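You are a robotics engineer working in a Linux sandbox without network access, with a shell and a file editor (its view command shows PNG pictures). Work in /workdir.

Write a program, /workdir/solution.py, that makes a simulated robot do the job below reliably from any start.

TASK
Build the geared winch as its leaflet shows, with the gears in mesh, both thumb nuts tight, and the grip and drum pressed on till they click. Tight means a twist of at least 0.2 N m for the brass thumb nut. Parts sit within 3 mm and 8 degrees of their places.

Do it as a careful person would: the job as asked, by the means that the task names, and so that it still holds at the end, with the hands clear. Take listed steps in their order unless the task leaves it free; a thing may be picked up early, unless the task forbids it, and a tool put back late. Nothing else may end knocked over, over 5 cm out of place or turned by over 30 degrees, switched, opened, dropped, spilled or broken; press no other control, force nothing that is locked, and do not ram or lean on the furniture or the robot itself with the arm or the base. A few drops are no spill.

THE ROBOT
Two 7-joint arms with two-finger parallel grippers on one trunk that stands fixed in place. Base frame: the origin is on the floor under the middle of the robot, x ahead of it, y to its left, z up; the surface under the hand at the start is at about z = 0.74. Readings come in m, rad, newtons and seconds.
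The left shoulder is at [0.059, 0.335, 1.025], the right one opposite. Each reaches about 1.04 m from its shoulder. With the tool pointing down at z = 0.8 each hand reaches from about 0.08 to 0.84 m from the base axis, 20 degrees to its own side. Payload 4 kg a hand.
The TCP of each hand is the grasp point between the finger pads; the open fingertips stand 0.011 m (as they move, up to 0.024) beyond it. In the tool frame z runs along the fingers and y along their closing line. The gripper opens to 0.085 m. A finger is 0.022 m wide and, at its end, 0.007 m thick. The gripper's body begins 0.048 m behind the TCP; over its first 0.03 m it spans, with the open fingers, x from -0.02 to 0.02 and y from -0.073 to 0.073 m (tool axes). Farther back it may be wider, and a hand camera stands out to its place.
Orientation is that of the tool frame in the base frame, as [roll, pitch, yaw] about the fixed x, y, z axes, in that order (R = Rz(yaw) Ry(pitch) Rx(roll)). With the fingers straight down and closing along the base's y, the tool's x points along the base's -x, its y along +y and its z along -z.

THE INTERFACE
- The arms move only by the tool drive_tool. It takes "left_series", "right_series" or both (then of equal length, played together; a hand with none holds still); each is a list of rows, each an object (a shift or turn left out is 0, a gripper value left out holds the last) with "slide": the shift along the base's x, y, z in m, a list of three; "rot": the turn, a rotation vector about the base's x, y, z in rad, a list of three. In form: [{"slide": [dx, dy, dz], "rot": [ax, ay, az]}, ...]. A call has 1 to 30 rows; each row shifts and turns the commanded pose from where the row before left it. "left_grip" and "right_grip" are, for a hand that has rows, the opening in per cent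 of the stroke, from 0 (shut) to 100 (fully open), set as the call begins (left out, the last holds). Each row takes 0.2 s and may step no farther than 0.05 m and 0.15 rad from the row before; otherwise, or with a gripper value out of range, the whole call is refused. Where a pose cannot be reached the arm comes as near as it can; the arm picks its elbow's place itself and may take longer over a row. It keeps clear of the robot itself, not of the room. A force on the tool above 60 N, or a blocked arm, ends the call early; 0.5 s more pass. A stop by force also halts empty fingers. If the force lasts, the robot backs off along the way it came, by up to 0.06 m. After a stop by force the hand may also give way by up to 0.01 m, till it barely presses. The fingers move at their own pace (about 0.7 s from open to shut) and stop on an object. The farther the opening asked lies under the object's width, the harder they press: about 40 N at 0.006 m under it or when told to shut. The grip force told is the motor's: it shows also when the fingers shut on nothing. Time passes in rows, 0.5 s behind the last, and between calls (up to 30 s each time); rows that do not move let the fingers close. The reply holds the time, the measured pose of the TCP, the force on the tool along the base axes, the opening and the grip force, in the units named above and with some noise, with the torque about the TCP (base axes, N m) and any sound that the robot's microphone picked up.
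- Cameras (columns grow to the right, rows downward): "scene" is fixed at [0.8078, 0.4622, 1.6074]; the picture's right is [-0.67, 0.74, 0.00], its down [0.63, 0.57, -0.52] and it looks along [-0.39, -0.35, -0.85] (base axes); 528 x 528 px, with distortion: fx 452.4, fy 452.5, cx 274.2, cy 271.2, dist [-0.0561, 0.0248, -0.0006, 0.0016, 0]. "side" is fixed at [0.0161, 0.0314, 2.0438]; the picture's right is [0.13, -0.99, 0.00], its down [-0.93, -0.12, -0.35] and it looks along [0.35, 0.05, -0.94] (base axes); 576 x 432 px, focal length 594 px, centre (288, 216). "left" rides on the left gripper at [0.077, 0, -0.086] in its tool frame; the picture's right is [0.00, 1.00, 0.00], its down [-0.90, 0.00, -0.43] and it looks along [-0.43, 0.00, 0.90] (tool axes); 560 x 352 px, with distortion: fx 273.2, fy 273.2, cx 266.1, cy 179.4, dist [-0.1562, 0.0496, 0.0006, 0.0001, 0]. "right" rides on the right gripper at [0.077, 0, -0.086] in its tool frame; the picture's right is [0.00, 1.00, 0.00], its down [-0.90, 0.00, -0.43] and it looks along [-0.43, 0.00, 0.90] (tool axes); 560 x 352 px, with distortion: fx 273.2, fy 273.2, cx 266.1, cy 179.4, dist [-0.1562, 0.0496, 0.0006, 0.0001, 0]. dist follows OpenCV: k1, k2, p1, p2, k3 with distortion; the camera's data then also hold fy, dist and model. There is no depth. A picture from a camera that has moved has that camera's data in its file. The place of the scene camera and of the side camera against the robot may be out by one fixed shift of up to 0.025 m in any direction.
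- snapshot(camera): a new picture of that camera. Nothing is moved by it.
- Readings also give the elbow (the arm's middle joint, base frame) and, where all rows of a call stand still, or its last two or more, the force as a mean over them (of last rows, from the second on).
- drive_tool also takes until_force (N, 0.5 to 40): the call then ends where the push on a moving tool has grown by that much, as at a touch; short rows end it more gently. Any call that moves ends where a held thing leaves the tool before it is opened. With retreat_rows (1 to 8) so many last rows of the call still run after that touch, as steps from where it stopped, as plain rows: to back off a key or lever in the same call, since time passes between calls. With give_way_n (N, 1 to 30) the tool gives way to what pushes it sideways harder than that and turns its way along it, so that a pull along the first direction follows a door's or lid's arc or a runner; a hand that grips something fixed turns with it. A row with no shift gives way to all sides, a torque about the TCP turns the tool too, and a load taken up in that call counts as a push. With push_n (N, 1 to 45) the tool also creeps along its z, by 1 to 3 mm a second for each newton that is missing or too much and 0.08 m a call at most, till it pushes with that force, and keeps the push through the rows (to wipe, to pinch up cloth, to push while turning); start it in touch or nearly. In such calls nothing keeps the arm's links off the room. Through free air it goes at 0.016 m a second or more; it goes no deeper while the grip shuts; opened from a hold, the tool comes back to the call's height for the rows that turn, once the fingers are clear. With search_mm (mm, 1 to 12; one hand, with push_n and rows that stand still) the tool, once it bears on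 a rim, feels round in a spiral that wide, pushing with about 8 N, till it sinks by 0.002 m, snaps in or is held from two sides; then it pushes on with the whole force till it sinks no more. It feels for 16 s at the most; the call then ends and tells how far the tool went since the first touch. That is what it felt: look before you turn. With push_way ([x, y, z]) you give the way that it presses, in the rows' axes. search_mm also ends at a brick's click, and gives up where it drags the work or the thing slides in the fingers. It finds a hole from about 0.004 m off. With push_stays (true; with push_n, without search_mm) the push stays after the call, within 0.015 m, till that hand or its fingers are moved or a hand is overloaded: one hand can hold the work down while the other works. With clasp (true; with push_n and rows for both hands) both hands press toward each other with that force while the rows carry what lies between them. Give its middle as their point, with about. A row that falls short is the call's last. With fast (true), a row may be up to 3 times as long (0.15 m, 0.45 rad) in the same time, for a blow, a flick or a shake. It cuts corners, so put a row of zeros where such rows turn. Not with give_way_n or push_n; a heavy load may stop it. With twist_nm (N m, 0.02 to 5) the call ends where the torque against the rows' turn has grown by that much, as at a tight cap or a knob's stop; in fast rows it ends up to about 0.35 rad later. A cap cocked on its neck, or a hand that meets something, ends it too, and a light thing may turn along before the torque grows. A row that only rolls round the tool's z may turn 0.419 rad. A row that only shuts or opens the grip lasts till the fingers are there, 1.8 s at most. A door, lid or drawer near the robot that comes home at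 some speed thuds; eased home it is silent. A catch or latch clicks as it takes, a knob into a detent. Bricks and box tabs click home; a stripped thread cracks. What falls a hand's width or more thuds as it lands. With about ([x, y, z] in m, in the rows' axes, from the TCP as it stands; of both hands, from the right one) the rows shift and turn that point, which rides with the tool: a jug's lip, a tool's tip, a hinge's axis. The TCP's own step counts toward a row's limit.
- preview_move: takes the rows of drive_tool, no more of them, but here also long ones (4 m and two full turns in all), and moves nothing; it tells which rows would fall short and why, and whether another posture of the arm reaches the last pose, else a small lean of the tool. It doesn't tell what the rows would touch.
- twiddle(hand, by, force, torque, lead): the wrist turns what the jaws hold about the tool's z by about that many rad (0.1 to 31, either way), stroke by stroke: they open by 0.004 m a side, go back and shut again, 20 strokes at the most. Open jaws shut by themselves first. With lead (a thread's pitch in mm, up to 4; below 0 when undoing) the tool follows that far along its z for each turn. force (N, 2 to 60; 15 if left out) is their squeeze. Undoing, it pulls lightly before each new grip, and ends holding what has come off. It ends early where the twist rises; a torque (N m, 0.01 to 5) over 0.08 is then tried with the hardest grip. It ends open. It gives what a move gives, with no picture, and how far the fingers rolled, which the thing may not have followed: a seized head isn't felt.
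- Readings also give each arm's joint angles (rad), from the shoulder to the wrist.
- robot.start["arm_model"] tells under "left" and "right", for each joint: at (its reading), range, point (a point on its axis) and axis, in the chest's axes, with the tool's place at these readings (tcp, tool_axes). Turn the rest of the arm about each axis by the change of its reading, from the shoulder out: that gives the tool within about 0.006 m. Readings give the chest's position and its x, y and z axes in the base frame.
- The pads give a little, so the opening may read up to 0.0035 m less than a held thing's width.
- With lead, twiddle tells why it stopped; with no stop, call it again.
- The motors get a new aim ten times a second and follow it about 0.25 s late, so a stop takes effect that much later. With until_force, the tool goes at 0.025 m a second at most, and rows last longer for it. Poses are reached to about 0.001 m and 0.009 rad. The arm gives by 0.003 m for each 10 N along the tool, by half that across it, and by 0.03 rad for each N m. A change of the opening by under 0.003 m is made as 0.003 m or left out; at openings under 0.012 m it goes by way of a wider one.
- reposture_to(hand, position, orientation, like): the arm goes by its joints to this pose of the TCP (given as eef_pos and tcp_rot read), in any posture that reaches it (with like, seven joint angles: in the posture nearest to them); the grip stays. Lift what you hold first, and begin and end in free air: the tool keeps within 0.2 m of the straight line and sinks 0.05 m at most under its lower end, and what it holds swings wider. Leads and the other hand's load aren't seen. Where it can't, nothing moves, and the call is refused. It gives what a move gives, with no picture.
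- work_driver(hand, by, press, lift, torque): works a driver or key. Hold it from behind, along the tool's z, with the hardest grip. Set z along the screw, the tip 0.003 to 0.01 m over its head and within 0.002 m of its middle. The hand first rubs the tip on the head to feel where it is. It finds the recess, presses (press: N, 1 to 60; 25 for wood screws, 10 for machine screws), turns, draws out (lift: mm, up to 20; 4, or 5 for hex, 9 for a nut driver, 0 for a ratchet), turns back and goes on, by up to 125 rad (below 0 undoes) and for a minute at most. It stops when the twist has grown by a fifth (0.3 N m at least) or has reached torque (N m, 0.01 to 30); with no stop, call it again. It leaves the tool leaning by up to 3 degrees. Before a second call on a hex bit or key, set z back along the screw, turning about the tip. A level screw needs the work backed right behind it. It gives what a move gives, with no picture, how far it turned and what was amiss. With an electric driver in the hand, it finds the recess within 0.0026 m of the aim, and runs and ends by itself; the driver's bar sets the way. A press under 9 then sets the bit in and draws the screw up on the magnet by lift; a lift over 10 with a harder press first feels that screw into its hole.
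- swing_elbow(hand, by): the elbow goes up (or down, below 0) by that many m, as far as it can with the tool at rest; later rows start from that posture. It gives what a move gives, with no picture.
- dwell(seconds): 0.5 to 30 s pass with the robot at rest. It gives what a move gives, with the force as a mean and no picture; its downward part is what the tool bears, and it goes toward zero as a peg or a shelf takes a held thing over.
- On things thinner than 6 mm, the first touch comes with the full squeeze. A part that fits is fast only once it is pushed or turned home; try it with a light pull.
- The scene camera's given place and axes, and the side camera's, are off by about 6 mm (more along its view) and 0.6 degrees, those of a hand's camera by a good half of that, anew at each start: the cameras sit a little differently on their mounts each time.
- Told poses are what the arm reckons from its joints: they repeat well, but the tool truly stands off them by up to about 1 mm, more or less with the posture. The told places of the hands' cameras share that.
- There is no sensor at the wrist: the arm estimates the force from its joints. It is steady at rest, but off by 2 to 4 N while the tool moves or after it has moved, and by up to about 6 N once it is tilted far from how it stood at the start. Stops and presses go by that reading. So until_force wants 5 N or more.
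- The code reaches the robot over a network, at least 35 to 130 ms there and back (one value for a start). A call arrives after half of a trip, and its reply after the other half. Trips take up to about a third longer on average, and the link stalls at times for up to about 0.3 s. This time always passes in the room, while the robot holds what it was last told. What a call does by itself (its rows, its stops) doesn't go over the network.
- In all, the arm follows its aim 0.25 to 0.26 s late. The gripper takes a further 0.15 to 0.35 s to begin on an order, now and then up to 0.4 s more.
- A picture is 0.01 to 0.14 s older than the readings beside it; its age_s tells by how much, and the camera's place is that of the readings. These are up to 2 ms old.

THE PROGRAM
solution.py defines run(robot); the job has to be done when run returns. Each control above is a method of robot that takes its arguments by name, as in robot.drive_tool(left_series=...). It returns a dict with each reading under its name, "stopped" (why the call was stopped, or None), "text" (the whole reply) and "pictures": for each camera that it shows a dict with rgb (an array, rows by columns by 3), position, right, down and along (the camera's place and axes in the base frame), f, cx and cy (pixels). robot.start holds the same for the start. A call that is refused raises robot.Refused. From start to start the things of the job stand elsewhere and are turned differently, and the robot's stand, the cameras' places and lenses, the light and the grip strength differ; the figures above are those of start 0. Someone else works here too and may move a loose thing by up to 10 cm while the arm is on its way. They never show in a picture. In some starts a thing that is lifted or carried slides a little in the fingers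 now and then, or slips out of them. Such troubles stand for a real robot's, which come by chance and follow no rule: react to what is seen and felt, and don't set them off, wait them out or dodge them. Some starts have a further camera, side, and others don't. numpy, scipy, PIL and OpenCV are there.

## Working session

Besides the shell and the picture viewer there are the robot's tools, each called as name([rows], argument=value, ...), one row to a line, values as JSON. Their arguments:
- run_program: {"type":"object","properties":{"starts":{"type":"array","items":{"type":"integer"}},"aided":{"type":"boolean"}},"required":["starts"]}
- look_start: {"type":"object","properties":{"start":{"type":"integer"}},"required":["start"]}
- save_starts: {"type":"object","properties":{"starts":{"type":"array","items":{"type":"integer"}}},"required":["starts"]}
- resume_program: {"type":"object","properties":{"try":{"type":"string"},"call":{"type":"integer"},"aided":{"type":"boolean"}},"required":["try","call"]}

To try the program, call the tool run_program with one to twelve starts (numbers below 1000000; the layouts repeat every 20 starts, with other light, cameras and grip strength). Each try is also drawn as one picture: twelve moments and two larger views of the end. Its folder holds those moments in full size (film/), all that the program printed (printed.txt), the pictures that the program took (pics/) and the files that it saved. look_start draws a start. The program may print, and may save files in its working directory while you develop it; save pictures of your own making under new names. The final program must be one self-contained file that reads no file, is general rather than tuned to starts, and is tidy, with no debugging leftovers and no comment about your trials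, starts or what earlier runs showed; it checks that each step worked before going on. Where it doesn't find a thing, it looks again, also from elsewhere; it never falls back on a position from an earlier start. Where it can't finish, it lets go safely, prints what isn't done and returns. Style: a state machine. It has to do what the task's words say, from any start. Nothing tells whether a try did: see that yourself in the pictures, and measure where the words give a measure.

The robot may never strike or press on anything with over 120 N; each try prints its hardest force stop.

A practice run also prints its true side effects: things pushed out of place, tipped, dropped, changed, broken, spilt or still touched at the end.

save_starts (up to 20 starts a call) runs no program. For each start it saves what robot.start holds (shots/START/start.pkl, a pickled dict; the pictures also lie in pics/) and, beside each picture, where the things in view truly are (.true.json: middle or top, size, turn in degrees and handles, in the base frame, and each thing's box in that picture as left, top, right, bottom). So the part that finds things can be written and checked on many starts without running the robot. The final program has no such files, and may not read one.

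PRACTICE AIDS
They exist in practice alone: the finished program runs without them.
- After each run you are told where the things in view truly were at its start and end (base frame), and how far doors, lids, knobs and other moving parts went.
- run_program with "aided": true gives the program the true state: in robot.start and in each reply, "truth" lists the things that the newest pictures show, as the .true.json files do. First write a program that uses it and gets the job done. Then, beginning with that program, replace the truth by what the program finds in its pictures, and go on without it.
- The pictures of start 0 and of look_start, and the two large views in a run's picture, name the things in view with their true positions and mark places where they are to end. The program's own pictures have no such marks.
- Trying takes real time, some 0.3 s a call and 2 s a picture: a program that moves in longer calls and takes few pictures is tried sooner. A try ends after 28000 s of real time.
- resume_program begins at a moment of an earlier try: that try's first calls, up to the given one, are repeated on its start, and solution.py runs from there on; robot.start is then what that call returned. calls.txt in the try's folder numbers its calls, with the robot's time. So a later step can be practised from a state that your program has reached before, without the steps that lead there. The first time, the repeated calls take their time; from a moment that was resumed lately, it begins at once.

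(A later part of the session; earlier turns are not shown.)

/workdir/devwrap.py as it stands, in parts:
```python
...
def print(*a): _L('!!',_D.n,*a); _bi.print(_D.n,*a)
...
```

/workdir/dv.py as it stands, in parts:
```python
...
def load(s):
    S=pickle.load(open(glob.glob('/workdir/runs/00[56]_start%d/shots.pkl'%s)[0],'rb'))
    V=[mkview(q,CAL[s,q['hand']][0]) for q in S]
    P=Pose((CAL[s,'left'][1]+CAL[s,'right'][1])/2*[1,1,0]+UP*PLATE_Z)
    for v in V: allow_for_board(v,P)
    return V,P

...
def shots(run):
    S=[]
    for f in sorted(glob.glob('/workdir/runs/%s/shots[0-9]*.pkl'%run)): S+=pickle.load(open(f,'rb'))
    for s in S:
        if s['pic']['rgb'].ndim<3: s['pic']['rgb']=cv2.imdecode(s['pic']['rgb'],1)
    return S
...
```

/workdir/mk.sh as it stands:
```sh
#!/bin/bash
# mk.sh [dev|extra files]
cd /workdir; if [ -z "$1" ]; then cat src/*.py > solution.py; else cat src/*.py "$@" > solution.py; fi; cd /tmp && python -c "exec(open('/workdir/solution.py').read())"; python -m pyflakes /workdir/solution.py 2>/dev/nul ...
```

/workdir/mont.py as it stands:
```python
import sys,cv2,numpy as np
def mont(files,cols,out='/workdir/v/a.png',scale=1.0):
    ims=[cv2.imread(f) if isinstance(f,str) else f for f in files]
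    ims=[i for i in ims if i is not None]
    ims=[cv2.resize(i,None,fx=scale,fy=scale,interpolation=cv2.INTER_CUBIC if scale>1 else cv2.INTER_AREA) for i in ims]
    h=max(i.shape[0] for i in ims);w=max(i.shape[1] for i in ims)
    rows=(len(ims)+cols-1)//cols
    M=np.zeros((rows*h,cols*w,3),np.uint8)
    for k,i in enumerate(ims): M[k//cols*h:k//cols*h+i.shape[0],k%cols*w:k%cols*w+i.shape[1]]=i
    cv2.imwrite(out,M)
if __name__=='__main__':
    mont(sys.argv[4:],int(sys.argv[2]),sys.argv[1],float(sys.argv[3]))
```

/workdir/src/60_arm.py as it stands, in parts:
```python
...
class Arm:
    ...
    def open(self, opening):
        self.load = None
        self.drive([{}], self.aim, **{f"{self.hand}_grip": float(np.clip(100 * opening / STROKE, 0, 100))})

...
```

```bash
cd /workdir && cat > devcfg.py <<'EOF'
_SEED=1; _JIT=0.03; _STOP=99
_DROPS={12:(0,5,9,13),13:(4,8,12,16),14:(1,6,10,14),15:(3,7,11,15),16:(2,4,9,14),17:(5,8,12,15),18:(6,10,13,16),19:(3,7,11,12),0:(4,9,13,15),1:(5,6,14,16),2:(7,8,10,12),3:(0,9,11,15)}
EOF
bash mk.sh devwrap.py devlay.py devcfg.py
```

```text
(no output)
```

run_program(starts=[72,73,74,75,76,77,78,79,80,81,82,83], aided=true)

```text
start 72: the program ran to its end; ended at 2377 s after 935 calls; force stops 0; side effects: none; picture: runs/017_start72/film.png
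truly, at the start (base frame, m): steel axle middle [0.46, 0.181, 0.768], turned -90.0 degrees; steel axle middle [0.46, 0.147, 0.768], turned -90.0 degrees; steel axle middle [0.46, 0.113, 0.768], turned -90.0 degrees; steel axle middle [0.46, 0.079, 0.768], turned -90.0 degrees; short spacer middle [0.503, 0.31, 0.748], turned 180.0 degrees; tall spacer middle [0.403, 0.247, 0.758], turned 131.0 degrees; red drive pinion middle [0.673, -0.199, 0.774], turned 82.0 degrees; green double gear middle [0.722, -0.375, 0.754], turned -115.0 degrees; blue double gear middle [0.387, -0.288, 0.755], turned -95.0 degrees; yellow output gear middle [0.379, -0.387, 0.761], turned -125.0 degrees; bridge pillar middle [0.679, 0.127, 0.763], turned 74.0 degrees; bridge pillar middle [0.667, -0.069, 0.763], turned -31.0 degrees; winch bridge middle [0.465, -0.085, 0.761], turned -90.0 degrees; brass thumb nut middle [0.398, 0.075, 0.755], turned -135.0 degrees; brass thumb nut middle [0.7, 0.177, 0.755], turned -147.0 degrees; red drive grip middle [0.41, -0.019, 0.757], turned 19.0 degrees
truly, at the end (base frame, m): short spacer middle [0.596, -0.102, 0.767], turned 105.0 degrees; tall spacer middle [0.596, -0.139, 0.772], turned 116.0 degrees; red drive pinion middle [0.596, -0.029, 0.788], turned 76.0 degrees; green double gear middle [0.596, -0.066, 0.771], turned -38.0 degrees; blue double gear middle [0.596, -0.102, 0.78], turned 170.0 degrees; yellow output gear middle [0.597, -0.14, 0.797], turned 156.0 degrees; bridge pillar middle [0.595, -0.185, 0.777], turned 75.0 degrees; bridge pillar middle [0.595, 0.016, 0.777], turned -31.0 degrees; winch bridge middle [0.596, -0.085, 0.795], turned 90.0 degrees; brass thumb nut middle [0.596, -0.184, 0.805], turned 23.0 degrees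; brass thumb nut middle [0.596, 0.016, 0.805], turned -40.0 degrees; red drive grip middle [0.596, -0.029, 0.813], turned 64.0 degrees; yellow winding drum middle [0.597, -0.14, 0.816], turned 162.0 degrees
99 CARRY: the axle has left the fingers
319 CARRY: the tall spacer has left the fingers
512 CARRY: the yellow output gear has left the fingers
692 CARRY: the thumb nut has left the fingers
935 The winch is built.

start 73: the program ran to its end; ended at 2277 s after 1003 calls; force stops 0; side effects: none; picture: runs/017_start73/film.png
truly, at the start (base frame, m): steel axle middle [0.46, 0.231, 0.768], turned -90.0 degrees; steel axle middle [0.46, 0.197, 0.768], turned -90.0 degrees; steel axle middle [0.46, 0.163, 0.768], turned -90.0 degrees; steel axle middle [0.46, 0.129, 0.768], turned -90.0 degrees; short spacer middle [0.513, 0.085, 0.753], turned -104.0 degrees; tall spacer middle [0.415, 0.277, 0.758], turned -24.0 degrees; red drive pinion middle [0.697, 0.022, 0.774], turned -89.0 degrees; green double gear middle [0.678, -0.209, 0.757], turned 142.0 degrees; blue double gear middle [0.522, -0.344, 0.757], turned 76.0 degrees; yellow output gear middle [0.612, -0.333, 0.765], turned 106.0 degrees; bridge pillar middle [0.646, 0.246, 0.763], turned -92.0 degrees; bridge pillar middle [0.667, 0.06, 0.763], turned -99.0 degrees; winch bridge middle [0.465, -0.035, 0.761], turned -90.0 degrees; brass thumb nut middle [0.532, 0.342, 0.755], turned -74.0 degrees; brass thumb nut middle [0.697, 0.24, 0.755], turned -104.0 degrees; red drive grip middle [0.399, 0.003, 0.757], turned -86.0 degrees
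truly, at the end (base frame, m): steel axle middle [0.594, -0.09, 0.771], turned -90.0 degrees; steel axle middle [0.594, -0.053, 0.771], turned -90.0 degrees; steel axle middle [0.595, -0.017, 0.771], turned -90.0 degrees; steel axle middle [0.595, 0.02, 0.771], turned -91.0 degrees; short spacer middle [0.582, -0.035, 0.767], turned -127.0 degrees; tall spacer middle [0.484, 0.252, 0.758], turned -23.0 degrees; red drive pinion middle [0.697, 0.022, 0.774], turned -89.0 degrees; green double gear middle [0.678, -0.209, 0.757], turned 142.0 degrees; blue double gear middle [0.522, -0.344, 0.757], turned 76.0 degrees; yellow output gear middle [0.612, -0.333, 0.765], turned 106.0 degrees; bridge pillar middle [0.646, 0.246, 0.763], turned -92.0 degrees; bridge pillar middle [0.667, 0.06, 0.763], turned -99.0 degrees; winch bridge middle [0.465, -0.035, 0.761], turned -90.0 degrees; brass thumb nut middle [0.532, 0.342, 0.755], turned -74.0 degrees; brass thumb nut middle [0.697, 0.24, 0.755], turned -104.0 degrees; red drive grip middle [0.399, 0.003, 0.757], turned -86.0 degrees
218 CARRY: the short spacer has left the fingers
229 INSPECT: the short spacer is not on its seat
277 LOCATE: the short spacer is not where it was
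332 PICK: the fingers did not get the short spacer
388 PICK: the fingers did not get the short spacer
436 LOCATE: the short spacer is not where it was
491 PICK: the fingers did not get the short spacer
547 PICK: the fingers did not get the short spacer
602 PICK: the fingers did not get the short spacer
651 PICK: there is no way to take the short spacer
707 PICK: the fingers did not get the short spacer
752 PICK: there is no way to take the short spacer
805 PICK: the fingers did not get the short spacer
853 LOCATE: the short spacer is not where it was
899 PICK: there is no way to take the short spacer
945 LOCATE: the short spacer is not where it was
1000 PICK: the fingers did not get the short spacer
1003 Not done: short spacer, tall spacer, red pinion, green double gear, blue double gear, yellow output gear, pillar, pillar, bridge, thumb nut, thumb nut, red grip, drum

start 74: the program ran to its end; ended at 2450 s after 977 calls; force stops 0; side effects: none; picture: runs/017_start74/film.png
truly, at the start (base frame, m): steel axle middle [0.41, 0.381, 0.768], turned -90.0 degrees; steel axle middle [0.41, 0.347, 0.768], turned -90.0 degrees; steel axle middle [0.41, 0.313, 0.768], turned -90.0 degrees; steel axle middle [0.41, 0.279, 0.768], turned -90.0 degrees; short spacer middle [0.469, 0.474, 0.753], turned 70.0 degrees; tall spacer middle [0.366, 0.435, 0.758], turned -169.0 degrees; red drive pinion middle [0.621, -0.071, 0.774], turned -54.0 degrees; green double gear middle [0.625, 0.134, 0.757], turned -95.0 degrees; blue double gear middle [0.562, -0.238, 0.757], turned 106.0 degrees; yellow output gear middle [0.361, -0.225, 0.765], turned 103.0 degrees; bridge pillar middle [0.63, 0.018, 0.763], turned 9.0 degrees; bridge pillar middle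 [0.632, 0.263, 0.763], turned 112.0 degrees; winch bridge middle [0.415, 0.115, 0.761], turned -90.0 degrees; brass thumb nut middle [0.348, 0.269, 0.755], turned -129.0 degrees; brass thumb nut middle [0.663, 0.501, 0.749], turned 66.0 degrees; red drive grip middle [0.477, -0.04, 0.757], turned -101.0 degrees
truly, at the end (base frame, m): short spacer middle [0.545, 0.097, 0.767], turned 70.0 degrees; tall spacer middle [0.546, 0.06, 0.772], turned -168.0 degrees; red drive pinion middle [0.545, 0.169, 0.788], turned -45.0 degrees; green double gear middle [0.546, 0.133, 0.771], turned -98.0 degrees; blue double gear middle [0.545, 0.096, 0.78], turned 110.0 degrees; yellow output gear middle [0.547, 0.059, 0.797], turned 142.0 degrees; bridge pillar middle [0.546, 0.014, 0.777], turned 8.0 degrees; bridge pillar middle [0.546, 0.214, 0.777], turned -22.0 degrees; winch bridge middle [0.546, 0.114, 0.795], turned 90.0 degrees; brass thumb nut middle [0.546, 0.214, 0.805], turned -147.0 degrees; brass thumb nut middle [0.546, 0.014, 0.805], turned -131.0 degrees; red drive grip middle [0.545, 0.169, 0.813], turned -86.0 degrees; yellow winding drum middle [0.547, 0.059, 0.816], turned -48.0 degrees; winch parts board middle [0.5, 0.115, 0.751], turned -90.0 degrees; winch base middle [0.546, 0.114, 0.78], turned -90.0 degrees
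129 CARRY: the axle has left the fingers
136 PICK: the fingers did not get the axle
337 LOCATE: the red pinion is not where it was
382 CARRY: the red pinion has left the fingers
550 CARRY: the pillar has left the fingers
757 CARRY: the thumb nut has left the fingers
977 The winch is built.

start 75: the program ran to its end; ended at 3340 s after 1480 calls; force stops 0; side effects: none; picture: runs/017_start75/film.png
truly, at the start (base frame, m): steel axle middle [0.41, 0.281, 0.768], turned -90.0 degrees; steel axle middle [0.41, 0.247, 0.768], turned -90.0 degrees; steel axle middle [0.41, 0.213, 0.768], turned -90.0 degrees; steel axle middle [0.41, 0.179, 0.768], turned -90.0 degrees; short spacer middle [0.362, 0.243, 0.753], turned 115.0 degrees; tall spacer middle [0.445, 0.241, 0.758], turned -170.0 degrees; red drive pinion middle [0.622, 0.127, 0.774], turned -2.0 degrees; green double gear middle [0.639, -0.108, 0.757], turned -109.0 degrees; blue double gear middle [0.336, 0.083, 0.755], turned 83.0 degrees; yellow output gear middle [0.418, -0.311, 0.765], turned 107.0 degrees; bridge pillar middle [0.652, 0.376, 0.763], turned 0.0 degrees; bridge pillar middle [0.638, 0.277, 0.763], turned 176.0 degrees; winch bridge middle [0.415, 0.015, 0.761], turned -90.0 degrees; brass thumb nut middle [0.531, 0.403, 0.751], turned 25.0 degrees; brass thumb nut middle [0.706, 0.298, 0.746], turned 118.0 degrees; red drive grip middle [0.428, -0.195, 0.757], turned -116.0 degrees
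truly, at the end (base frame, m): short spacer middle [0.608, -0.246, 0.767], turned 54.0 degrees; tall spacer middle [0.607, -0.283, 0.772], turned -125.0 degrees; red drive pinion middle [0.609, -0.173, 0.788], turned -3.0 degrees; green double gear middle [0.609, -0.21, 0.771], turned -16.0 degrees; blue double gear middle [0.607, -0.246, 0.78], turned -174.0 degrees; yellow output gear middle [0.607, -0.283, 0.797], turned 100.0 degrees; bridge pillar middle [0.61, -0.128, 0.777], turned 160.0 degrees; winch bridge middle [0.608, -0.228, 0.795], turned 89.0 degrees; brass thumb nut middle [0.627, -0.086, 0.755], turned 53.0 degrees; brass thumb nut middle [0.61, -0.128, 0.805], turned 101.0 degrees; red drive grip middle [0.491, -0.438, 0.757], turned -120.0 degrees; yellow winding drum middle [0.317, -0.141, 0.751], turned -143.0 degrees; winch parts board middle [0.563, -0.227, 0.751], turned -91.0 degrees; winch base middle [0.608, -0.228, 0.78], turned -91.0 degrees
190 CARRY: the axle has left the fingers
365 CARRY: the green double gear has left the fingers
551 CARRY: the pillar has left the fingers
737 INSPECT: the thumb nut is not on its seat
783 LOCATE: the thumb nut is not where it was
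830 LOCATE: the thumb nut is not where it was
876 LOCATE: the thumb nut is not where it was
921 CARRY: the thumb nut has left the fingers
966 PICK: the fingers did not get the thumb nut
1014 LOCATE: the thumb nut is not where it was
1058 PICK: the fingers did not get the thumb nut
1112 PICK: the fingers did not get the thumb nut
1153 LOCATE: the thumb nut is not where it was
1199 LOCATE: the thumb nut is not where it was
1247 LOCATE: the thumb nut is not where it was
1295 LOCATE: the thumb nut is not where it was
1341 LOCATE: the thumb nut is not where it was
1389 LOCATE: the thumb nut is not where it was
1429 LOCATE: the thumb nut is not where it was
1477 LOCATE: the thumb nut is not where it was
1480 Not done: thumb nut, red grip, drum

start 76: the program ran to its end; ended at 3231 s after 1459 calls; force stops 0; side effects: none; picture: runs/017_start76/film.png
truly, at the start (base frame, m): steel axle middle [0.31, 0.281, 0.768], turned -90.0 degrees; steel axle middle [0.31, 0.247, 0.768], turned -90.0 degrees; steel axle middle [0.31, 0.213, 0.768], turned -90.0 degrees; steel axle middle [0.31, 0.179, 0.768], turned -90.0 degrees; short spacer middle [0.231, 0.291, 0.748], turned 94.0 degrees; tall spacer middle [0.364, 0.049, 0.758], turned 153.0 degrees; red drive pinion middle [0.493, -0.299, 0.774], turned 8.0 degrees; green double gear middle [0.576, -0.296, 0.753], turned 28.0 degrees; blue double gear middle [0.247, 0.006, 0.757], turned 152.0 degrees; yellow output gear middle [0.411, -0.3, 0.765], turned 93.0 degrees; bridge pillar middle [0.532, 0.241, 0.763], turned -55.0 degrees; bridge pillar middle [0.55, 0.147, 0.763], turned 116.0 degrees; winch bridge middle [0.315, 0.015, 0.761], turned -90.0 degrees; brass thumb nut middle [0.238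, 0.161, 0.751], turned 140.0 degrees; brass thumb nut middle [0.497, 0.173, 0.755], turned -51.0 degrees; red drive grip middle [0.355, -0.173, 0.757], turned 59.0 degrees
truly, at the end (base frame, m): steel axle middle [0.446, -0.04, 0.771], turned -90.0 degrees; steel axle middle [0.445, -0.003, 0.771], turned 126.0 degrees; steel axle middle [0.445, 0.034, 0.771], turned -90.0 degrees; steel axle middle [0.445, 0.07, 0.771], turned -90.0 degrees; short spacer middle [0.445, -0.003, 0.767], turned 149.0 degrees; tall spacer middle [0.446, -0.04, 0.772], turned 156.0 degrees; red drive pinion middle [0.446, 0.07, 0.788], turned 30.0 degrees; green double gear middle [0.446, 0.033, 0.771], turned 75.0 degrees; blue double gear middle [0.445, -0.003, 0.78], turned 169.0 degrees; yellow output gear middle [0.446, -0.04, 0.797], turned 97.0 degrees; bridge pillar middle [0.446, -0.085, 0.777], turned -55.0 degrees; bridge pillar middle [0.446, 0.116, 0.777], turned 119.0 degrees; winch bridge middle [0.383, 0.014, 0.756], turned -90.0 degrees; brass thumb nut middle [0.238, 0.161, 0.751], turned 141.0 degrees; brass thumb nut middle [0.497, 0.173, 0.755], turned -51.0 degrees; red drive grip middle [0.355, -0.173, 0.757], turned 59.0 degrees
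160 CARRY: the axle has left the fingers
289 CARRY: the short spacer has left the fingers
451 CARRY: the green double gear has left the fingers
565 CARRY: the yellow output gear has left the fingers
705 CARRY: the bridge has left the fingers
716 INSPECT: the bridge is not on its seat
766 PICK: there is no way to take the bridge
815 PICK: there is no way to take the bridge
865 PICK: there is no way to take the bridge
913 PICK: there is no way to take the bridge
963 PICK: there is no way to take the bridge
1012 PICK: there is no way to take the bridge
1062 PICK: there is no way to take the bridge
1110 PICK: there is no way to take the bridge
1160 PICK: there is no way to take the bridge
1209 PICK: there is no way to take the bridge
1259 PICK: there is no way to take the bridge
1307 PICK: there is no way to take the bridge
1357 PICK: there is no way to take the bridge
1406 PICK: there is no way to take the bridge
1456 PICK: there is no way to take the bridge
1459 Not done: bridge, thumb nut, thumb nut, red grip, drum

start 77: the program ran to its end; ended at 2499 s after 1192 calls; force stops 0; side effects: none; picture: runs/017_start77/film.png
truly, at the start (base frame, m): steel axle middle [0.36, 0.381, 0.768], turned -90.0 degrees; steel axle middle [0.36, 0.347, 0.768], turned -90.0 degrees; steel axle middle [0.36, 0.313, 0.768], turned -90.0 degrees; steel axle middle [0.36, 0.279, 0.768], turned -90.0 degrees; short spacer middle [0.4, 0.357, 0.753], turned 163.0 degrees; tall spacer middle [0.324, 0.347, 0.758], turned 155.0 degrees; red drive pinion middle [0.518, -0.219, 0.774], turned 126.0 degrees; green double gear middle [0.518, -0.064, 0.757], turned 97.0 degrees; blue double gear middle [0.426, -0.177, 0.757], turned -140.0 degrees; yellow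 output gear middle [0.331, -0.208, 0.765], turned -74.0 degrees; bridge pillar middle [0.531, 0.41, 0.763], turned 15.0 degrees; bridge pillar middle [0.57, 0.3, 0.763], turned -65.0 degrees; winch bridge middle [0.365, 0.115, 0.761], turned -90.0 degrees; brass thumb nut middle [0.481, 0.358, 0.755], turned 31.0 degrees; brass thumb nut middle [0.58, 0.431, 0.755], turned -164.0 degrees; red drive grip middle [0.286, 0.063, 0.754], turned -92.0 degrees
truly, at the end (base frame, m): steel axle middle [0.495, 0.097, 0.771], turned -91.0 degrees; steel axle middle [0.495, 0.133, 0.771], turned -90.0 degrees; short spacer middle [0.495, 0.097, 0.767], turned 72.0 degrees; tall spacer middle [0.495, 0.06, 0.772], turned -160.0 degrees; red drive pinion middle [0.495, 0.17, 0.788], turned 120.0 degrees; green double gear middle [0.495, 0.134, 0.771], turned 105.0 degrees; blue double gear middle [0.494, 0.097, 0.78], turned -128.0 degrees; yellow output gear middle [0.495, 0.06, 0.797], turned -55.0 degrees; bridge pillar middle [0.494, 0.015, 0.777], turned 15.0 degrees; bridge pillar middle [0.495, 0.215, 0.777], turned -65.0 degrees; winch bridge middle [0.428, 0.116, 0.752], turned -89.0 degrees; brass thumb nut middle [0.481, 0.358, 0.755], turned 31.0 degrees; brass thumb nut middle [0.58, 0.431, 0.755], turned -164.0 degrees; red drive grip middle [0.286, 0.063, 0.754], turned -91.0 degrees; yellow winding drum middle [0.284, -0.049, 0.756], turned 90.0 degrees; winch parts board middle [0.45, 0.115, 0.751], turned -90.0 degrees
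247 CARRY: the tall spacer has left the fingers
390 CARRY: the blue double gear has left the fingers
558 CARRY: the bridge has left the fingers
569 INSPECT: the bridge is not on its seat
611 PICK: there is no way to take the bridge
651 PICK: there is no way to take the bridge
693 PICK: there is no way to take the bridge
737 PICK: there is no way to take the bridge
779 PICK: there is no way to take the bridge
819 PICK: there is no way to take the bridge
861 PICK: there is no way to take the bridge
901 PICK: there is no way to take the bridge
943 PICK: there is no way to take the bridge
983 PICK: there is no way to take the bridge
1025 PICK: there is no way to take the bridge
1065 PICK: there is no way to take the bridge
1107 PICK: there is no way to take the bridge
1147 PICK: there is no way to take the bridge
1189 PICK: there is no way to take the bridge
1192 Not done: bridge, thumb nut, thumb nut, red grip, drum

start 78: the program ran to its end; ended at 2865 s after 1117 calls; force stops 0; side effects: none; picture: runs/017_start78/film.png
truly, at the start (base frame, m): steel axle middle [0.41, 0.331, 0.768], turned -90.0 degrees; steel axle middle [0.41, 0.297, 0.768], turned -90.0 degrees; steel axle middle [0.41, 0.263, 0.768], turned -90.0 degrees; steel axle middle [0.41, 0.229, 0.768], turned -90.0 degrees; short spacer middle [0.377, 0.193, 0.753], turned 12.0 degrees; tall spacer middle [0.443, 0.406, 0.758], turned -163.0 degrees; red drive pinion middle [0.638, -0.075, 0.774], turned 40.0 degrees; green double gear middle [0.638, -0.255, 0.757], turned -117.0 degrees; blue double gear middle [0.49, -0.276, 0.757], turned 53.0 degrees; yellow output gear middle [0.374, -0.288, 0.765], turned -170.0 degrees; bridge pillar middle [0.633, 0.172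, 0.763], turned -84.0 degrees; bridge pillar middle [0.598, 0.223, 0.763], turned 104.0 degrees; winch bridge middle [0.415, 0.065, 0.761], turned -90.0 degrees; brass thumb nut middle [0.509, 0.402, 0.755], turned 135.0 degrees; brass thumb nut middle [0.6, 0.278, 0.755], turned 9.0 degrees; red drive grip middle [0.461, 0.005, 0.757], turned -19.0 degrees
truly, at the end (base frame, m): tall spacer middle [0.546, 0.01, 0.772], turned -166.0 degrees; red drive pinion middle [0.546, 0.12, 0.788], turned 51.0 degrees; green double gear middle [0.546, 0.083, 0.771], turned -99.0 degrees; blue double gear middle [0.545, 0.047, 0.78], turned 45.0 degrees; yellow output gear middle [0.546, 0.01, 0.797], turned -155.0 degrees; bridge pillar middle [0.545, 0.165, 0.777], turned -85.0 degrees; bridge pillar middle [0.546, -0.035, 0.777], turned 48.0 degrees; winch bridge middle [0.545, 0.066, 0.795], turned -90.0 degrees; brass thumb nut middle [0.546, -0.035, 0.805], turned 107.0 degrees; brass thumb nut middle [0.546, 0.165, 0.805], turned 165.0 degrees; red drive grip middle [0.546, 0.12, 0.813], turned 26.0 degrees; yellow winding drum middle [0.435, 0.065, 0.76], turned -18.0 degrees; winch parts board middle [0.5, 0.065, 0.751], turned -90.0 degrees
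282 CARRY: the red pinion has left the fingers
446 CARRY: the pillar has left the fingers
502 CARRY: the right arm has no free way
612 CARRY: the thumb nut has left the fingers
816 CARRY: the drum has left the fingers
861 PICK: the drum has left the fingers
884 LOWER: the drum does not go down
912 LOWER: the drum does not go down
939 LOWER: the drum does not go down
967 LOWER: the drum does not go down
995 LOWER: the drum does not go down
1023 LOWER: the drum does not go down
1051 LOWER: the drum does not go down
1079 LOWER: the drum does not go down
1107 LOWER: the drum does not go down
1117 Not done: drum

start 79: the program ran to its end; ended at 2237 s after 884 calls; force stops 0; side effects: none; picture: runs/017_start79/film.png
truly, at the start (base frame, m): steel axle middle [0.51, 0.231, 0.768], turned -90.0 degrees; steel axle middle [0.51, 0.197, 0.768], turned -90.0 degrees; steel axle middle [0.51, 0.163, 0.768], turned -90.0 degrees; steel axle middle [0.51, 0.129, 0.768], turned -90.0 degrees; short spacer middle [0.463, 0.303, 0.753], turned 176.0 degrees; tall spacer middle [0.605, 0.317, 0.758], turned 27.0 degrees; red drive pinion middle [0.75, -0.214, 0.774], turned 70.0 degrees; green double gear middle [0.683, -0.212, 0.757], turned -100.0 degrees; blue double gear middle [0.481, -0.212, 0.757], turned 27.0 degrees; yellow output gear middle [0.456, -0.127, 0.765], turned -77.0 degrees; bridge pillar middle [0.669, 0.316, 0.763], turned -49.0 degrees; bridge pillar middle [0.721, 0.201, 0.763], turned -11.0 degrees; winch bridge middle [0.515, -0.035, 0.761], turned -90.0 degrees; brass thumb nut middle [0.649, 0.168, 0.755], turned -158.0 degrees; brass thumb nut middle [0.749, 0.127, 0.755], turned -110.0 degrees; red drive grip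 middle [0.463, 0.085, 0.757], turned -82.0 degrees
truly, at the end (base frame, m): tall spacer middle [0.645, -0.09, 0.772], turned -5.0 degrees; red drive pinion middle [0.645, 0.02, 0.788], turned 75.0 degrees; green double gear middle [0.646, -0.017, 0.771], turned -172.0 degrees; blue double gear middle [0.646, -0.053, 0.78], turned 12.0 degrees; yellow output gear middle [0.646, -0.09, 0.797], turned -83.0 degrees; bridge pillar middle [0.646, -0.135, 0.777], turned 139.0 degrees; bridge pillar middle [0.646, 0.064, 0.777], turned -11.0 degrees; winch bridge middle [0.645, -0.035, 0.795], turned -90.0 degrees; brass thumb nut middle [0.646, 0.065, 0.805], turned 180.0 degrees; brass thumb nut middle [0.646, -0.135, 0.805], turned -110.0 degrees; red drive grip middle [0.645, 0.02, 0.813], turned -86.0 degrees; yellow winding drum middle [0.646, -0.09, 0.816], turned -84.0 degrees
187 CARRY: the axle has left the fingers
368 CARRY: the green double gear has left the fingers
537 CARRY: the pillar has left the fingers
625 CARRY: the bridge has left the fingers
884 The winch is built.

start 80: the program ran to its end; ended at 2232 s after 895 calls; force stops 0; side effects: none; picture: runs/017_start80/film.png
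truly, at the start (base frame, m): steel axle middle [0.41, 0.381, 0.768], turned -90.0 degrees; steel axle middle [0.41, 0.347, 0.768], turned -90.0 degrees; steel axle middle [0.41, 0.313, 0.768], turned -90.0 degrees; steel axle middle [0.41, 0.279, 0.768], turned -90.0 degrees; short spacer middle [0.439, 0.475, 0.753], turned 92.0 degrees; tall spacer middle [0.529, 0.305, 0.758], turned -94.0 degrees; red drive pinion middle [0.635, 0.001, 0.774], turned 75.0 degrees; green double gear middle [0.571, -0.133, 0.757], turned 103.0 degrees; blue double gear middle [0.428, -0.079, 0.757], turned -61.0 degrees; yellow output gear middle [0.501, -0.24, 0.765], turned -114.0 degrees; bridge pillar middle [0.724, 0.387, 0.754], turned 171.0 degrees; bridge pillar middle [0.648, 0.068, 0.763], turned 56.0 degrees; winch bridge middle [0.415, 0.115, 0.761], turned -90.0 degrees; brass thumb nut middle [0.372, 0.175, 0.755], turned 160.0 degrees; brass thumb nut middle [0.593, 0.287, 0.755], turned -178.0 degrees; red drive grip middle [0.409, -0.21, 0.757], turned 78.0 degrees
truly, at the end (base frame, m): short spacer middle [0.545, 0.096, 0.767], turned -35.0 degrees; tall spacer middle [0.545, 0.059, 0.772], turned -94.0 degrees; red drive pinion middle [0.546, 0.169, 0.788], turned 76.0 degrees; green double gear middle [0.546, 0.133, 0.771], turned 112.0 degrees; blue double gear middle [0.545, 0.096, 0.78], turned -72.0 degrees; yellow output gear middle [0.545, 0.059, 0.797], turned -86.0 degrees; bridge pillar middle [0.545, 0.015, 0.777], turned 170.0 degrees; bridge pillar middle [0.546, 0.215, 0.777], turned 55.0 degrees; winch bridge middle [0.545, 0.115, 0.795], turned -90.0 degrees; brass thumb nut middle [0.545, 0.015, 0.805], turned -173.0 degrees; brass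 thumb nut middle [0.546, 0.215, 0.805], turned -173.0 degrees; red drive grip middle [0.546, 0.169, 0.813], turned 82.0 degrees; yellow winding drum middle [0.545, 0.059, 0.816], turned 23.0 degrees; winch parts board middle [0.5, 0.115, 0.751], turned -90.0 degrees; winch base middle [0.545, 0.115, 0.78], turned -90.0 degrees
217 CARRY: the short spacer has left the fingers
413 CARRY: the yellow output gear has left the fingers
607 CARRY: the thumb nut has left the fingers
761 CARRY: the red grip has left the fingers
895 The winch is built.

start 81: the program ran to its end; ended at 3576 s after 1488 calls; force stops 0; side effects: none; picture: runs/017_start81/film.png
truly, at the start (base frame, m): steel axle middle [0.36, 0.281, 0.768], turned -90.0 degrees; steel axle middle [0.36, 0.247, 0.768], turned -90.0 degrees; steel axle middle [0.36, 0.213, 0.768], turned -90.0 degrees; steel axle middle [0.36, 0.179, 0.768], turned -90.0 degrees; short spacer middle [0.429, 0.373, 0.753], turned 165.0 degrees; tall spacer middle [0.282, 0.331, 0.749], turned 83.0 degrees; red drive pinion middle [0.562, -0.331, 0.774], turned 18.0 degrees; green double gear middle [0.565, -0.148, 0.757], turned -23.0 degrees; blue double gear middle [0.365, -0.15, 0.757], turned 62.0 degrees; yellow output gear middle [0.283, -0.258, 0.762], turned 6.0 degrees; bridge pillar middle [0.524, 0.254, 0.763], turned 41.0 degrees; bridge pillar middle [0.585, 0.237, 0.763], turned 132.0 degrees; winch bridge middle [0.365, 0.015, 0.761], turned -90.0 degrees; brass thumb nut middle [0.302, 0.087, 0.755], turned 122.0 degrees; brass thumb nut middle [0.62, 0.32, 0.746], turned 131.0 degrees; red drive grip middle [0.458, -0.331, 0.757], turned -57.0 degrees
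truly, at the end (base frame, m): steel axle middle [0.485, -0.042, 0.771], turned 86.0 degrees; steel axle middle [0.487, -0.005, 0.771], turned 82.0 degrees; steel axle middle [0.489, 0.031, 0.771], turned 85.0 degrees; steel axle middle [0.492, 0.068, 0.771], turned 88.0 degrees; short spacer middle [0.487, -0.005, 0.767], turned 161.0 degrees; tall spacer middle [0.485, -0.042, 0.772], turned -100.0 degrees; red drive pinion middle [0.491, 0.068, 0.788], turned 8.0 degrees; green double gear middle [0.489, 0.032, 0.771], turned -10.0 degrees; blue double gear middle [0.487, -0.005, 0.78], turned 76.0 degrees; yellow output gear middle [0.485, -0.042, 0.797], turned -89.0 degrees; bridge pillar middle [0.494, 0.113, 0.777], turned 38.0 degrees; bridge pillar middle [0.483, -0.087, 0.777], turned 125.0 degrees; winch bridge middle [0.488, 0.013, 0.795], turned -94.0 degrees; brass thumb nut middle [0.494, 0.113, 0.805], turned 99.0 degrees; brass thumb nut middle [0.49, -0.072, 0.805], turned 41.0 degrees; red drive grip middle [0.432, -0.33, 0.757], turned -61.0 degrees
253 CARRY: the tall spacer has left the fingers
309 PICK: the fingers did not get the tall spacer
396 CARRY: the red pinion has left the fingers
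710 CARRY: the thumb nut has left the fingers
778 INSPECT: the thumb nut is not on its seat
825 LOCATE: the thumb nut is not where it was
874 PICK: there is no way to take the thumb nut
923 PICK: there is no way to take the thumb nut
971 LOCATE: the thumb nut is not where it was
1018 LOCATE: the thumb nut is not where it was
1075 PICK: the fingers did not get the thumb nut
1125 LOCATE: the thumb nut is not where it was
1173 LOCATE: the thumb nut is not where it was
1220 LOCATE: the thumb nut is not where it was
1269 LOCATE: the thumb nut is not where it was
1329 LOWER: the thumb nut does not go down
1367 INSPECT: the thumb nut is not on its seat
1420 LOWER: the thumb nut does not go down
1447 LOWER: the thumb nut does not go down
1485 INSPECT: the thumb nut is not on its seat
1488 Not done: thumb nut, red grip, drum

start 82: the program did not end by itself; ended at 807 s after 425 calls; force stops 0; side effects: none; picture: runs/017_start82/film.png
truly, at the start (base frame, m): steel axle middle [0.51, 0.231, 0.768], turned -90.0 degrees; steel axle middle [0.51, 0.197, 0.768], turned -90.0 degrees; steel axle middle [0.51, 0.163, 0.768], turned -90.0 degrees; steel axle middle [0.51, 0.129, 0.768], turned -90.0 degrees; short spacer middle [0.431, 0.207, 0.744], turned -162.0 degrees; tall spacer middle [0.466, 0.032, 0.758], turned -11.0 degrees; red drive pinion middle [0.751, -0.216, 0.774], turned 41.0 degrees; green double gear middle [0.745, -0.331, 0.757], turned 2.0 degrees; blue double gear middle [0.542, -0.22, 0.757], turned -116.0 degrees; yellow output gear middle [0.43, -0.131, 0.762], turned 168.0 degrees; bridge pillar middle [0.721, 0.235, 0.763], turned -179.0 degrees; bridge pillar middle [0.723, 0.32, 0.763], turned -144.0 degrees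; winch bridge middle [0.515, -0.035, 0.761], turned -90.0 degrees; brass thumb nut middle [0.613, 0.145, 0.755], turned -171.0 degrees; brass thumb nut middle [0.68, 0.151, 0.755], turned -22.0 degrees; red drive grip middle [0.488, -0.358, 0.757], turned 1.0 degrees
truly, at the end (base frame, m): steel axle middle [0.645, -0.054, 0.771], turned -90.0 degrees; steel axle middle [0.645, -0.017, 0.771], turned -88.0 degrees; short spacer middle [0.645, -0.053, 0.767], turned 108.0 degrees; tall spacer middle [0.645, -0.09, 0.772], turned 49.0 degrees; red drive pinion middle [0.645, 0.02, 0.788], turned 45.0 degrees; green double gear middle [0.646, -0.017, 0.771], turned 8.0 degrees; blue double gear middle [0.579, -0.102, 0.764], turned -108.0 degrees; yellow output gear middle [0.43, -0.131, 0.762], turned 168.0 degrees; bridge pillar middle [0.721, 0.235, 0.763], turned -179.0 degrees; bridge pillar middle [0.723, 0.32, 0.763], turned -144.0 degrees; winch bridge middle [0.515, -0.035, 0.761], turned -90.0 degrees; brass thumb nut middle [0.613, 0.145, 0.755], turned -171.0 degrees; brass thumb nut middle [0.68, 0.151, 0.755], turned -22.0 degrees; red drive grip middle [0.488, -0.358, 0.757], turned 1.0 degrees; yellow winding drum middle [0.639, -0.292, 0.76], turned -45.0 degrees; winch base middle [0.645, -0.035, 0.78], turned -90.0 degrees
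314 CARRY: the green double gear has left the fingers
393 CARRY: the blue double gear has left the fingers

start 83: the program ran to its end; ended at 3318 s after 1330 calls; force stops 0; side effects: none; picture: runs/017_start83/film.png
truly, at the start (base frame, m): steel axle middle [0.31, 0.281, 0.768], turned -90.0 degrees; steel axle middle [0.31, 0.247, 0.768], turned -90.0 degrees; steel axle middle [0.31, 0.213, 0.768], turned -90.0 degrees; steel axle middle [0.31, 0.179, 0.768], turned -90.0 degrees; short spacer middle [0.233, 0.066, 0.744], turned -127.0 degrees; tall spacer middle [0.429, 0.168, 0.758], turned -159.0 degrees; red drive pinion middle [0.548, -0.317, 0.774], turned 161.0 degrees; green double gear middle [0.543, -0.253, 0.757], turned -105.0 degrees; blue double gear middle [0.408, -0.328, 0.757], turned -65.0 degrees; yellow output gear middle [0.463, -0.224, 0.765], turned 146.0 degrees; bridge pillar middle [0.535, 0.407, 0.754], turned 35.0 degrees; bridge pillar middle [0.52, 0.135, 0.763], turned 92.0 degrees; winch bridge middle [0.315, 0.015, 0.761], turned -90.0 degrees; brass thumb nut middle [0.282, 0.351, 0.755], turned 57.0 degrees; brass thumb nut middle [0.541, 0.074, 0.755], turned -112.0 degrees; red drive grip middle [0.248, -0.171, 0.757], turned -175.0 degrees
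truly, at the end (base frame, m): short spacer middle [0.455, 0.002, 0.767], turned -37.0 degrees; tall spacer middle [0.456, -0.035, 0.772], turned -156.0 degrees; red drive pinion middle [0.453, 0.075, 0.788], turned -146.0 degrees; green double gear middle [0.454, 0.039, 0.771], turned 165.0 degrees; blue double gear middle [0.454, 0.002, 0.78], turned -69.0 degrees; yellow output gear middle [0.456, -0.035, 0.797], turned 173.0 degrees; bridge pillar middle [0.456, -0.08, 0.777], turned 174.0 degrees; bridge pillar middle [0.452, 0.12, 0.777], turned 124.0 degrees; winch bridge middle [0.454, 0.021, 0.795], turned 91.0 degrees; brass thumb nut middle [0.456, -0.08, 0.805], turned -82.0 degrees; brass thumb nut middle [0.452, 0.12, 0.805], turned -126.0 degrees; red drive grip middle [0.453, 0.075, 0.813], turned -152.0 degrees; yellow winding drum middle [0.336, 0.014, 0.76], turned -33.0 degrees
104 CARRY: the axle has left the fingers
281 CARRY: the axle has left the fingers
394 PICK: the fingers did not get the tall spacer
506 CARRY: the green double gear has left the fingers
628 CARRY: the yellow output gear has left the fingers
744 CARRY: the pillar has left the fingers
966 CARRY: the red grip has left the fingers
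1074 LOWER: the drum does not go down
1101 LOWER: the drum does not go down
1128 LOWER: the drum does not go down
1155 LOWER: the drum does not go down
1182 LOWER: the drum does not go down
1209 LOWER: the drum does not go down
1237 LOWER: the drum does not go down
1241 PUT_BY: the drum has left the fingers
1264 LOWER: the drum does not go down
1292 LOWER: the drum does not go down
1320 LOWER: the drum does not go down
1330 Not done: drum
```

```bash
cd /workdir; grep -n "" runs/017_start75/log.txt | sed -n '/SCREW 13/,/^[0-9]*:!! 737/p' | cut -c1-250 | head -50; echo ======; tail -12 runs/017_start82/log.txt | cut -c1-250; tail -5 runs/017_start82/printed.txt; tail -3 runs/017_start82/calls.txt
```

```text
166:674 SCREW 13 thumb nut t1347 real3004
167:   681 twidd r t1429 [544.8 113.9 823.8] F [ 0.6  0.3 -1.9] w38.1  fingers rolled: 14.835 strokes: 6
168:   683 twidd r t1491 [543.7 116.1 823.5] F [-1.9  0.4 -1.5] w37.4  fingers rolled: 12.566 strokes: 5
169:   685 twidd r t1558 [544.2 114.4 825.2] F [-1.8 -0.5 -2.1] w37.7 the twist at the wrist rose to the torque asked for fingers rolled: 10.105 strokes: 6
170:   687 twidd r t1572 [545.  113.7 827.1] F [-0.2  1.8 -1.4] w38.5 the twist at the wrist rose to the torque asked for fingers rolled: 0.035 strokes: 2
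171:    find_on_peg 0.1s 0.93 d [-0.  -0.8 -7.5] [543.6 113.9 806.1] tilt 0 hd 0.0 err [-0.4 -1.1  1.1] tilt 0
172:697 LOCATE 14 thumb nut t1588 real3859
173:    plan 1.8s right None
174:    pinpoint 1.1s thumb nut 0.96 [530.8 403.6 750.1] tilt 42 hd -5.4 err [-0.2  0.6  0.1] tilt 44
175:    pinpoint 1.3s drum 0.30 [531.5 405.4 751. ] tilt 0 hd 0.0 
176:    identify 2.4s thumb nut 2 views 0.96 
177:    pinpoint 2.2s thumb nut 1.00 [530.8 403.6 750.3] tilt 43 hd -3.0 err [-0.2  0.6  0.3] tilt 44
178:    pinpoint 2.8s drum 0.30 [531.4 405.  751. ] tilt 0 hd 0.0 
179:    identify 4.9s thumb nut 4 views 1.00 
180:    plan 0.2s left lean 20 tip [ 0.  -0.   5.5] open 38 cost 1.12 tooltilt 23
181:   718 drive l t1648 [530.7 412.6 771.4] F [ 2.  -1.1 -1.4] w25.9 left_=0 
182:    in hand [547.7 -80.6 836.2] tilt 0 hd -14.6 err [-0.3 -0.6  0.2] tilt 1
183:    lower end let_go -2.1 drop 0
184:    find_on_peg 0.1s 0.10 d [ 0.8 -0.8 -1.8] [546.4 -85.1 810. ] tilt 0 hd -14.8 err [ 8.4 21.9  5. ] tilt 0
185:!! 737 INSPECT: the thumb nut is not on its seat
======
378 LOCATE 8 blue double gear t728 real795
    plan 0.4s left None
    plan 0.3s right None
    pinpoint 1.8s blue double gear 0.86 [ 542.  -219.8  757.5] tilt 0 hd 33.6 err [0.  0.2 0.5] tilt 0
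    identify 1.8s blue double gear 2 views 0.86 
    plan 0.0s right lean 0 tip [-0.   0.   9.5] open 39 cost 0.26 tooltilt 0
   390 drive r t750 [ 541.8 -219.4  782.1] F [ 1.2  0.8 -1.6] w26.7 right=0 
FORCED DROP 0.6321620360643678 [ 582.8 -118.6  851.8]
!! 393 CARRY: the blue double gear has left the fingers
393 RECOVER 8 blue double gear t757 real826
395 SURVEY 8 blue double gear t759 real827
    find_leaflet 0.4s [829.1 -65.5 740. ] 2
314 CARRY: the green double gear has left the fingers
393 CARRY: the blue double gear has left the fingers
423 806.5 s reposture_to
424 807.3 s drive_tool
425 807.4 s snapshot
```

View /workdir/runs/017_start75/film.png

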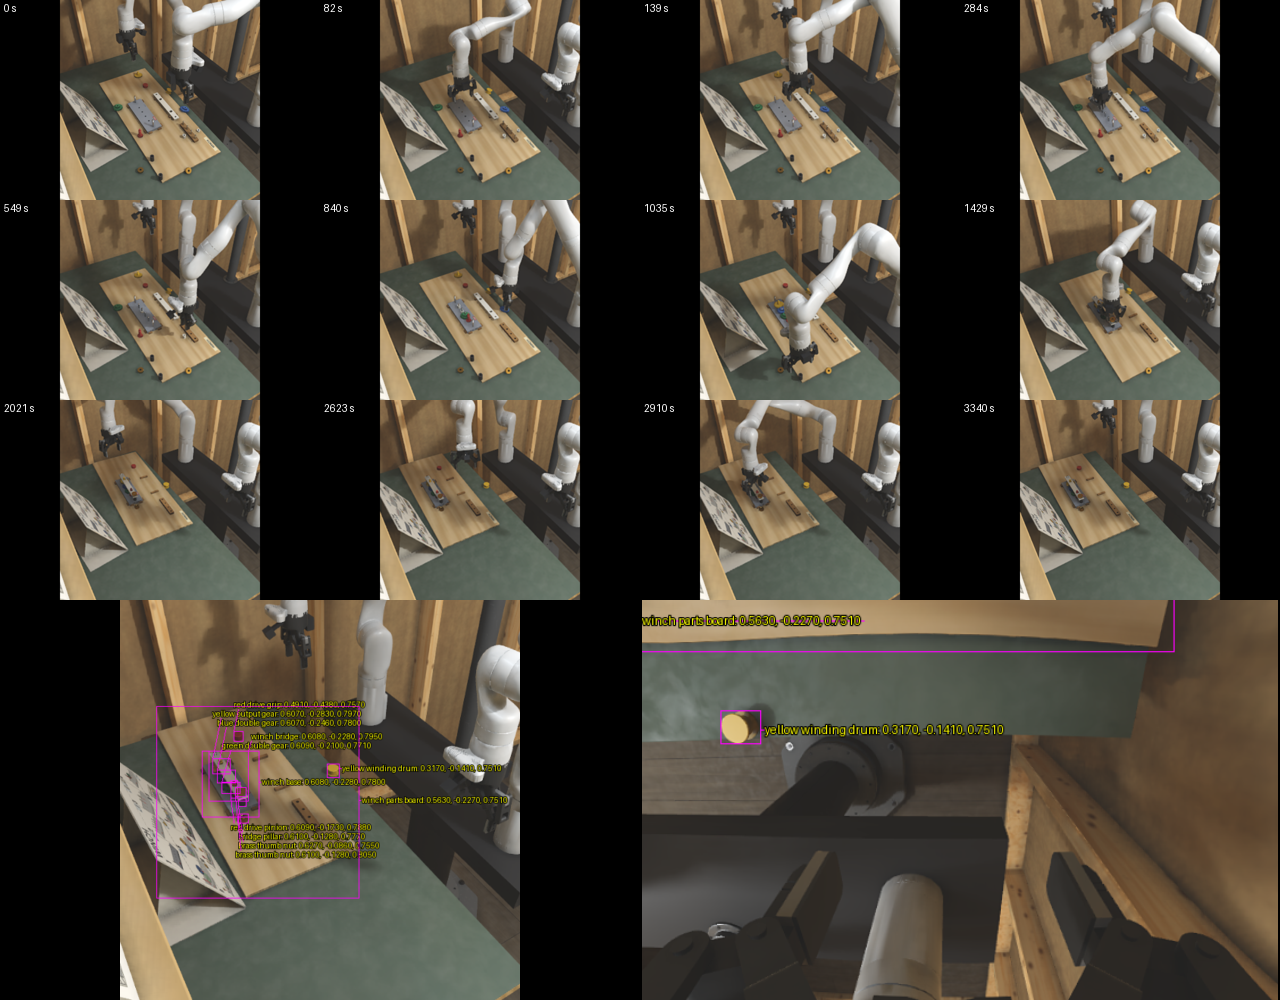

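```bash
cd /workdir && cat > /tmp/a.py <<'EOF'
exec(open('/workdir/dv.py').read())
for run in ('017_start75','017_start81','017_start83','017_start78'):
    S=[]
    for f in sorted(glob.glob('/workdir/runs/%s/shots[0-9]*.pkl'%run)): S+=pickle.load(open(f,'rb'))
    last=None; print(run)
    for s in S:
        k=int(s['tag'].split()[1])
        T=[t for t in s['truth'] or [] if t['name']=='red drive pinion' and k>6]
        if T:
            c=np.array(T[0]['centre'])
            if last is None or np.linalg.norm(c-last)>.002: print('  ',prev if last is not None else '',s['n'],s['tag'],c); last=c
            prev=s['n']
EOF
python /tmp/a.py; sed -n '716,740p' runs/017_start75/calls.txt | tr '\n' ';'
```

```text
017_start75
    354 locate 7 green double gear [0.545 0.07  0.788]
   714 723 lower 14 thumb nut [ 0.537 -0.146  0.812]
   723 733 inspect 14 thumb nut [ 0.535 -0.151  0.788]
   914 927 survey 14 thumb nut [ 0.61  -0.173  0.788]
017_start81
    464 locate 7 green double gear [0.494 0.071 0.788]
   763 774 inspect 14 thumb nut [0.487 0.067 0.788]
   1067 1081 survey 14 thumb nut [0.501 0.066 0.788]
   1416 1431 locate 14 thumb nut [0.495 0.067 0.788]
   1443 1458 locate 14 thumb nut [0.492 0.069 0.788]
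017_start83
    494 locate 7 green double gear [0.445 0.071 0.788]
   1060 1070 lower 16 drum [0.453 0.075 0.788]
017_start78
    345 locate 7 green double gear [0.545 0.121 0.788]
716 1641.6 s reposture_to;717 1645.9 s drive_tool;718 1647.6 s drive_tool;719 1651.8 s drive_tool;720 1653.9 s drive_tool;721 1658.9 s reposture_to;722 1659.9 s drive_tool;723 1660.2 s snapshot;724 1662.3 s drive_tool;725 1664.1 s drive_tool;726 1666.8 s drive_tool;727 1668.4 s drive_tool;728 1669.6 s drive_tool;729 1671.2 s drive_tool;730 1673.8 s drive_tool;731 1676.8 s reposture_to;732 1677.8 s drive_tool;733 1678.1 s snapshot;734 1681.1 s drive_tool;735 1684.9 s reposture_to;736 1685.9 s drive_tool;737 1686.2 s snapshot;738 1687.5 s drive_tool;739 1691.8 s drive_tool;740 1695.8 s reposture_to;
```

```bash
cd /workdir && awk '/LOCATE 16 drum/{c++} c==1' runs/017_start83/log.txt | cut -c1-220 | head -16; sed -n '1056,1072p' runs/017_start83/calls.txt | tr '\n' ';'; echo; echo ==== 81; grep -n "" runs/017_start81/log.txt | sed -n '/!! 710/,/!! 778/p' | cut -c1-220 | tail -16;  sed -n '760,776p' runs/017_start81/calls.txt | tr '\n' ';'
```

```text
1051 LOCATE 16 drum t2578 real5584
    pinpoint 1.3s drum 0.86 [ 324.4 -216.2  760. ] tilt 0 hd 0.0 
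    identify 1.3s drum 2 views 0.86 
    plan 0.1s right lean 10 tip [-0.   0.   4.5] open 46 cost 0.30 tooltilt 10
   1065 drive r t2614 [ 324.3 -212.5  776.4] F [ 1.7 -0.6 -0.5] w33.2 right=0 
    in hand [445.  -38.7 839.4] tilt 0 hd -179.7 
   1072 drive r t2631 [445.4 -42.3 840.6] F [0. 1. 1.] w33.2 until=8 stopped in row 5 (right hand): FELT
   1073 drive r t2648 [445.9 -42.3 840.4] F [1.2 1.3 6.1] w33.2 push_=10 searc=4  the right tool went since the first touch: [0.0003, -0.0001, 0.0]
   1074 drive r t2650 [446.8 -42.9 840.2] F [1.7 0.1 0.9] w33.2 until=8 stopped in row 3 (right hand): FELT
!! 1074 LOWER: the drum does not go down
1074 RECOVER 16 drum t2650 real5774
1075 PUT_BY 16 drum t2652 real5780
   1078 drive r t2660 [ 453.5 -188.   776.3] F [1.2 0.  0.1] w33.2 until=6 stopped in row 10 (right hand): FELT
1056 2590.2 s snapshot;1057 2593.9 s drive_tool;1058 2597.7 s reposture_to;1059 2598.7 s drive_tool;1060 2599.0 s snapshot;1061 2602.0 s drive_tool;1062 2605.8 s drive_tool;1063 2609.5 s reposture_to;1064 2613.1 s drive_tool;1065 2614.5 s drive_tool;1066 2618.3 s drive_tool;1067 2621.5 s drive_tool;1068 2626.0 s reposture_to;1069 2627.0 s drive_tool;1070 2627.3 s snapshot;1071 2629.0 s drive_tool;1072 2630.8 s drive_tool;
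==== 81
186:710 RECOVER 14 thumb nut t1729 real4095
187:712 SURVEY 14 thumb nut t1731 real4097
188:    find_leaflet 0.4s [658.6  15.1 740. ] 6
189:    likeliest 0.0s 3 of 3; 0.95 [558. 201. 756.] err [-0.9  1.   0.5] tilt 0; 0.40 [309. 369. 762.] err [-250.   168.7    6.6] tilt 0; 0.38 [ 477. -245.  761.] err [ -17.6 -361.5  -43.7] tilt 0; 0.37 [487.  38. 776.]
190:744 LOCATE 14 thumb nut t1793 real4154
191:    pinpoint 1.3s thumb nut 1.08 [558.3 200.7 755.5] tilt 0 hd 0.0 err [-0.7  0.7  0.5] tilt 0
192:    pinpoint 1.5s drum 0.36 [557.5 202.  760. ] tilt 0 hd 0.0 
193:    identify 2.8s thumb nut 2 views 1.08 
194:    plan 0.0s left lean 0 tip [0.  0.  2.5] open 38 cost 0.16 tooltilt 0
195:   758 drive l t1831 [558.2 200.4 774.8] F [1.6 0.3 0. ] w26.0 left_=0 
196:    in hand [495.1 -84.3 836.5] tilt 0 hd 0.2 err [ 0.1  0.7 -0.5] tilt 0
197:   765 drive l t1844 [494.2 -84.3 834.6] F [ 1.4 -0.6 -1.3] w26.0 until=8 stopped in row 5 (left hand): FELT
198:   766 drive l t1858 [484.  -87.7 831.8] F [ 3.6 -2.5  5.9] w26.0 push_=10 searc=4  the left tool went since the first touch: [-0.0107, -0.0034, -0.0004]
199:    lower end let_go 0.5 drop 0
200:    find_on_peg 0.1s 0.23 d [ 0.8  0.8 -4. ] [495.6 -83.5 808. ] tilt 0 hd -0.4 err [10.6  4.5 -5. ] tilt 0
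201:!! 778 INSPECT: the thumb nut is not on its seat
760 1836.8 s drive_tool;761 1838.8 s reposture_to;762 1839.8 s drive_tool;763 1840.2 s snapshot;764 1842.1 s drive_tool;765 1844.0 s drive_tool;766 1857.8 s drive_tool;767 1859.7 s drive_tool;768 1861.3 s drive_tool;769 1862.5 s drive_tool;770 1864.2 s drive_tool;771 1866.5 s drive_tool;772 1870.7 s reposture_to;773 1871.7 s drive_tool;774 1872.0 s snapshot;775 1875.3 s drive_tool;776 1878.0 s reposture_to;
```

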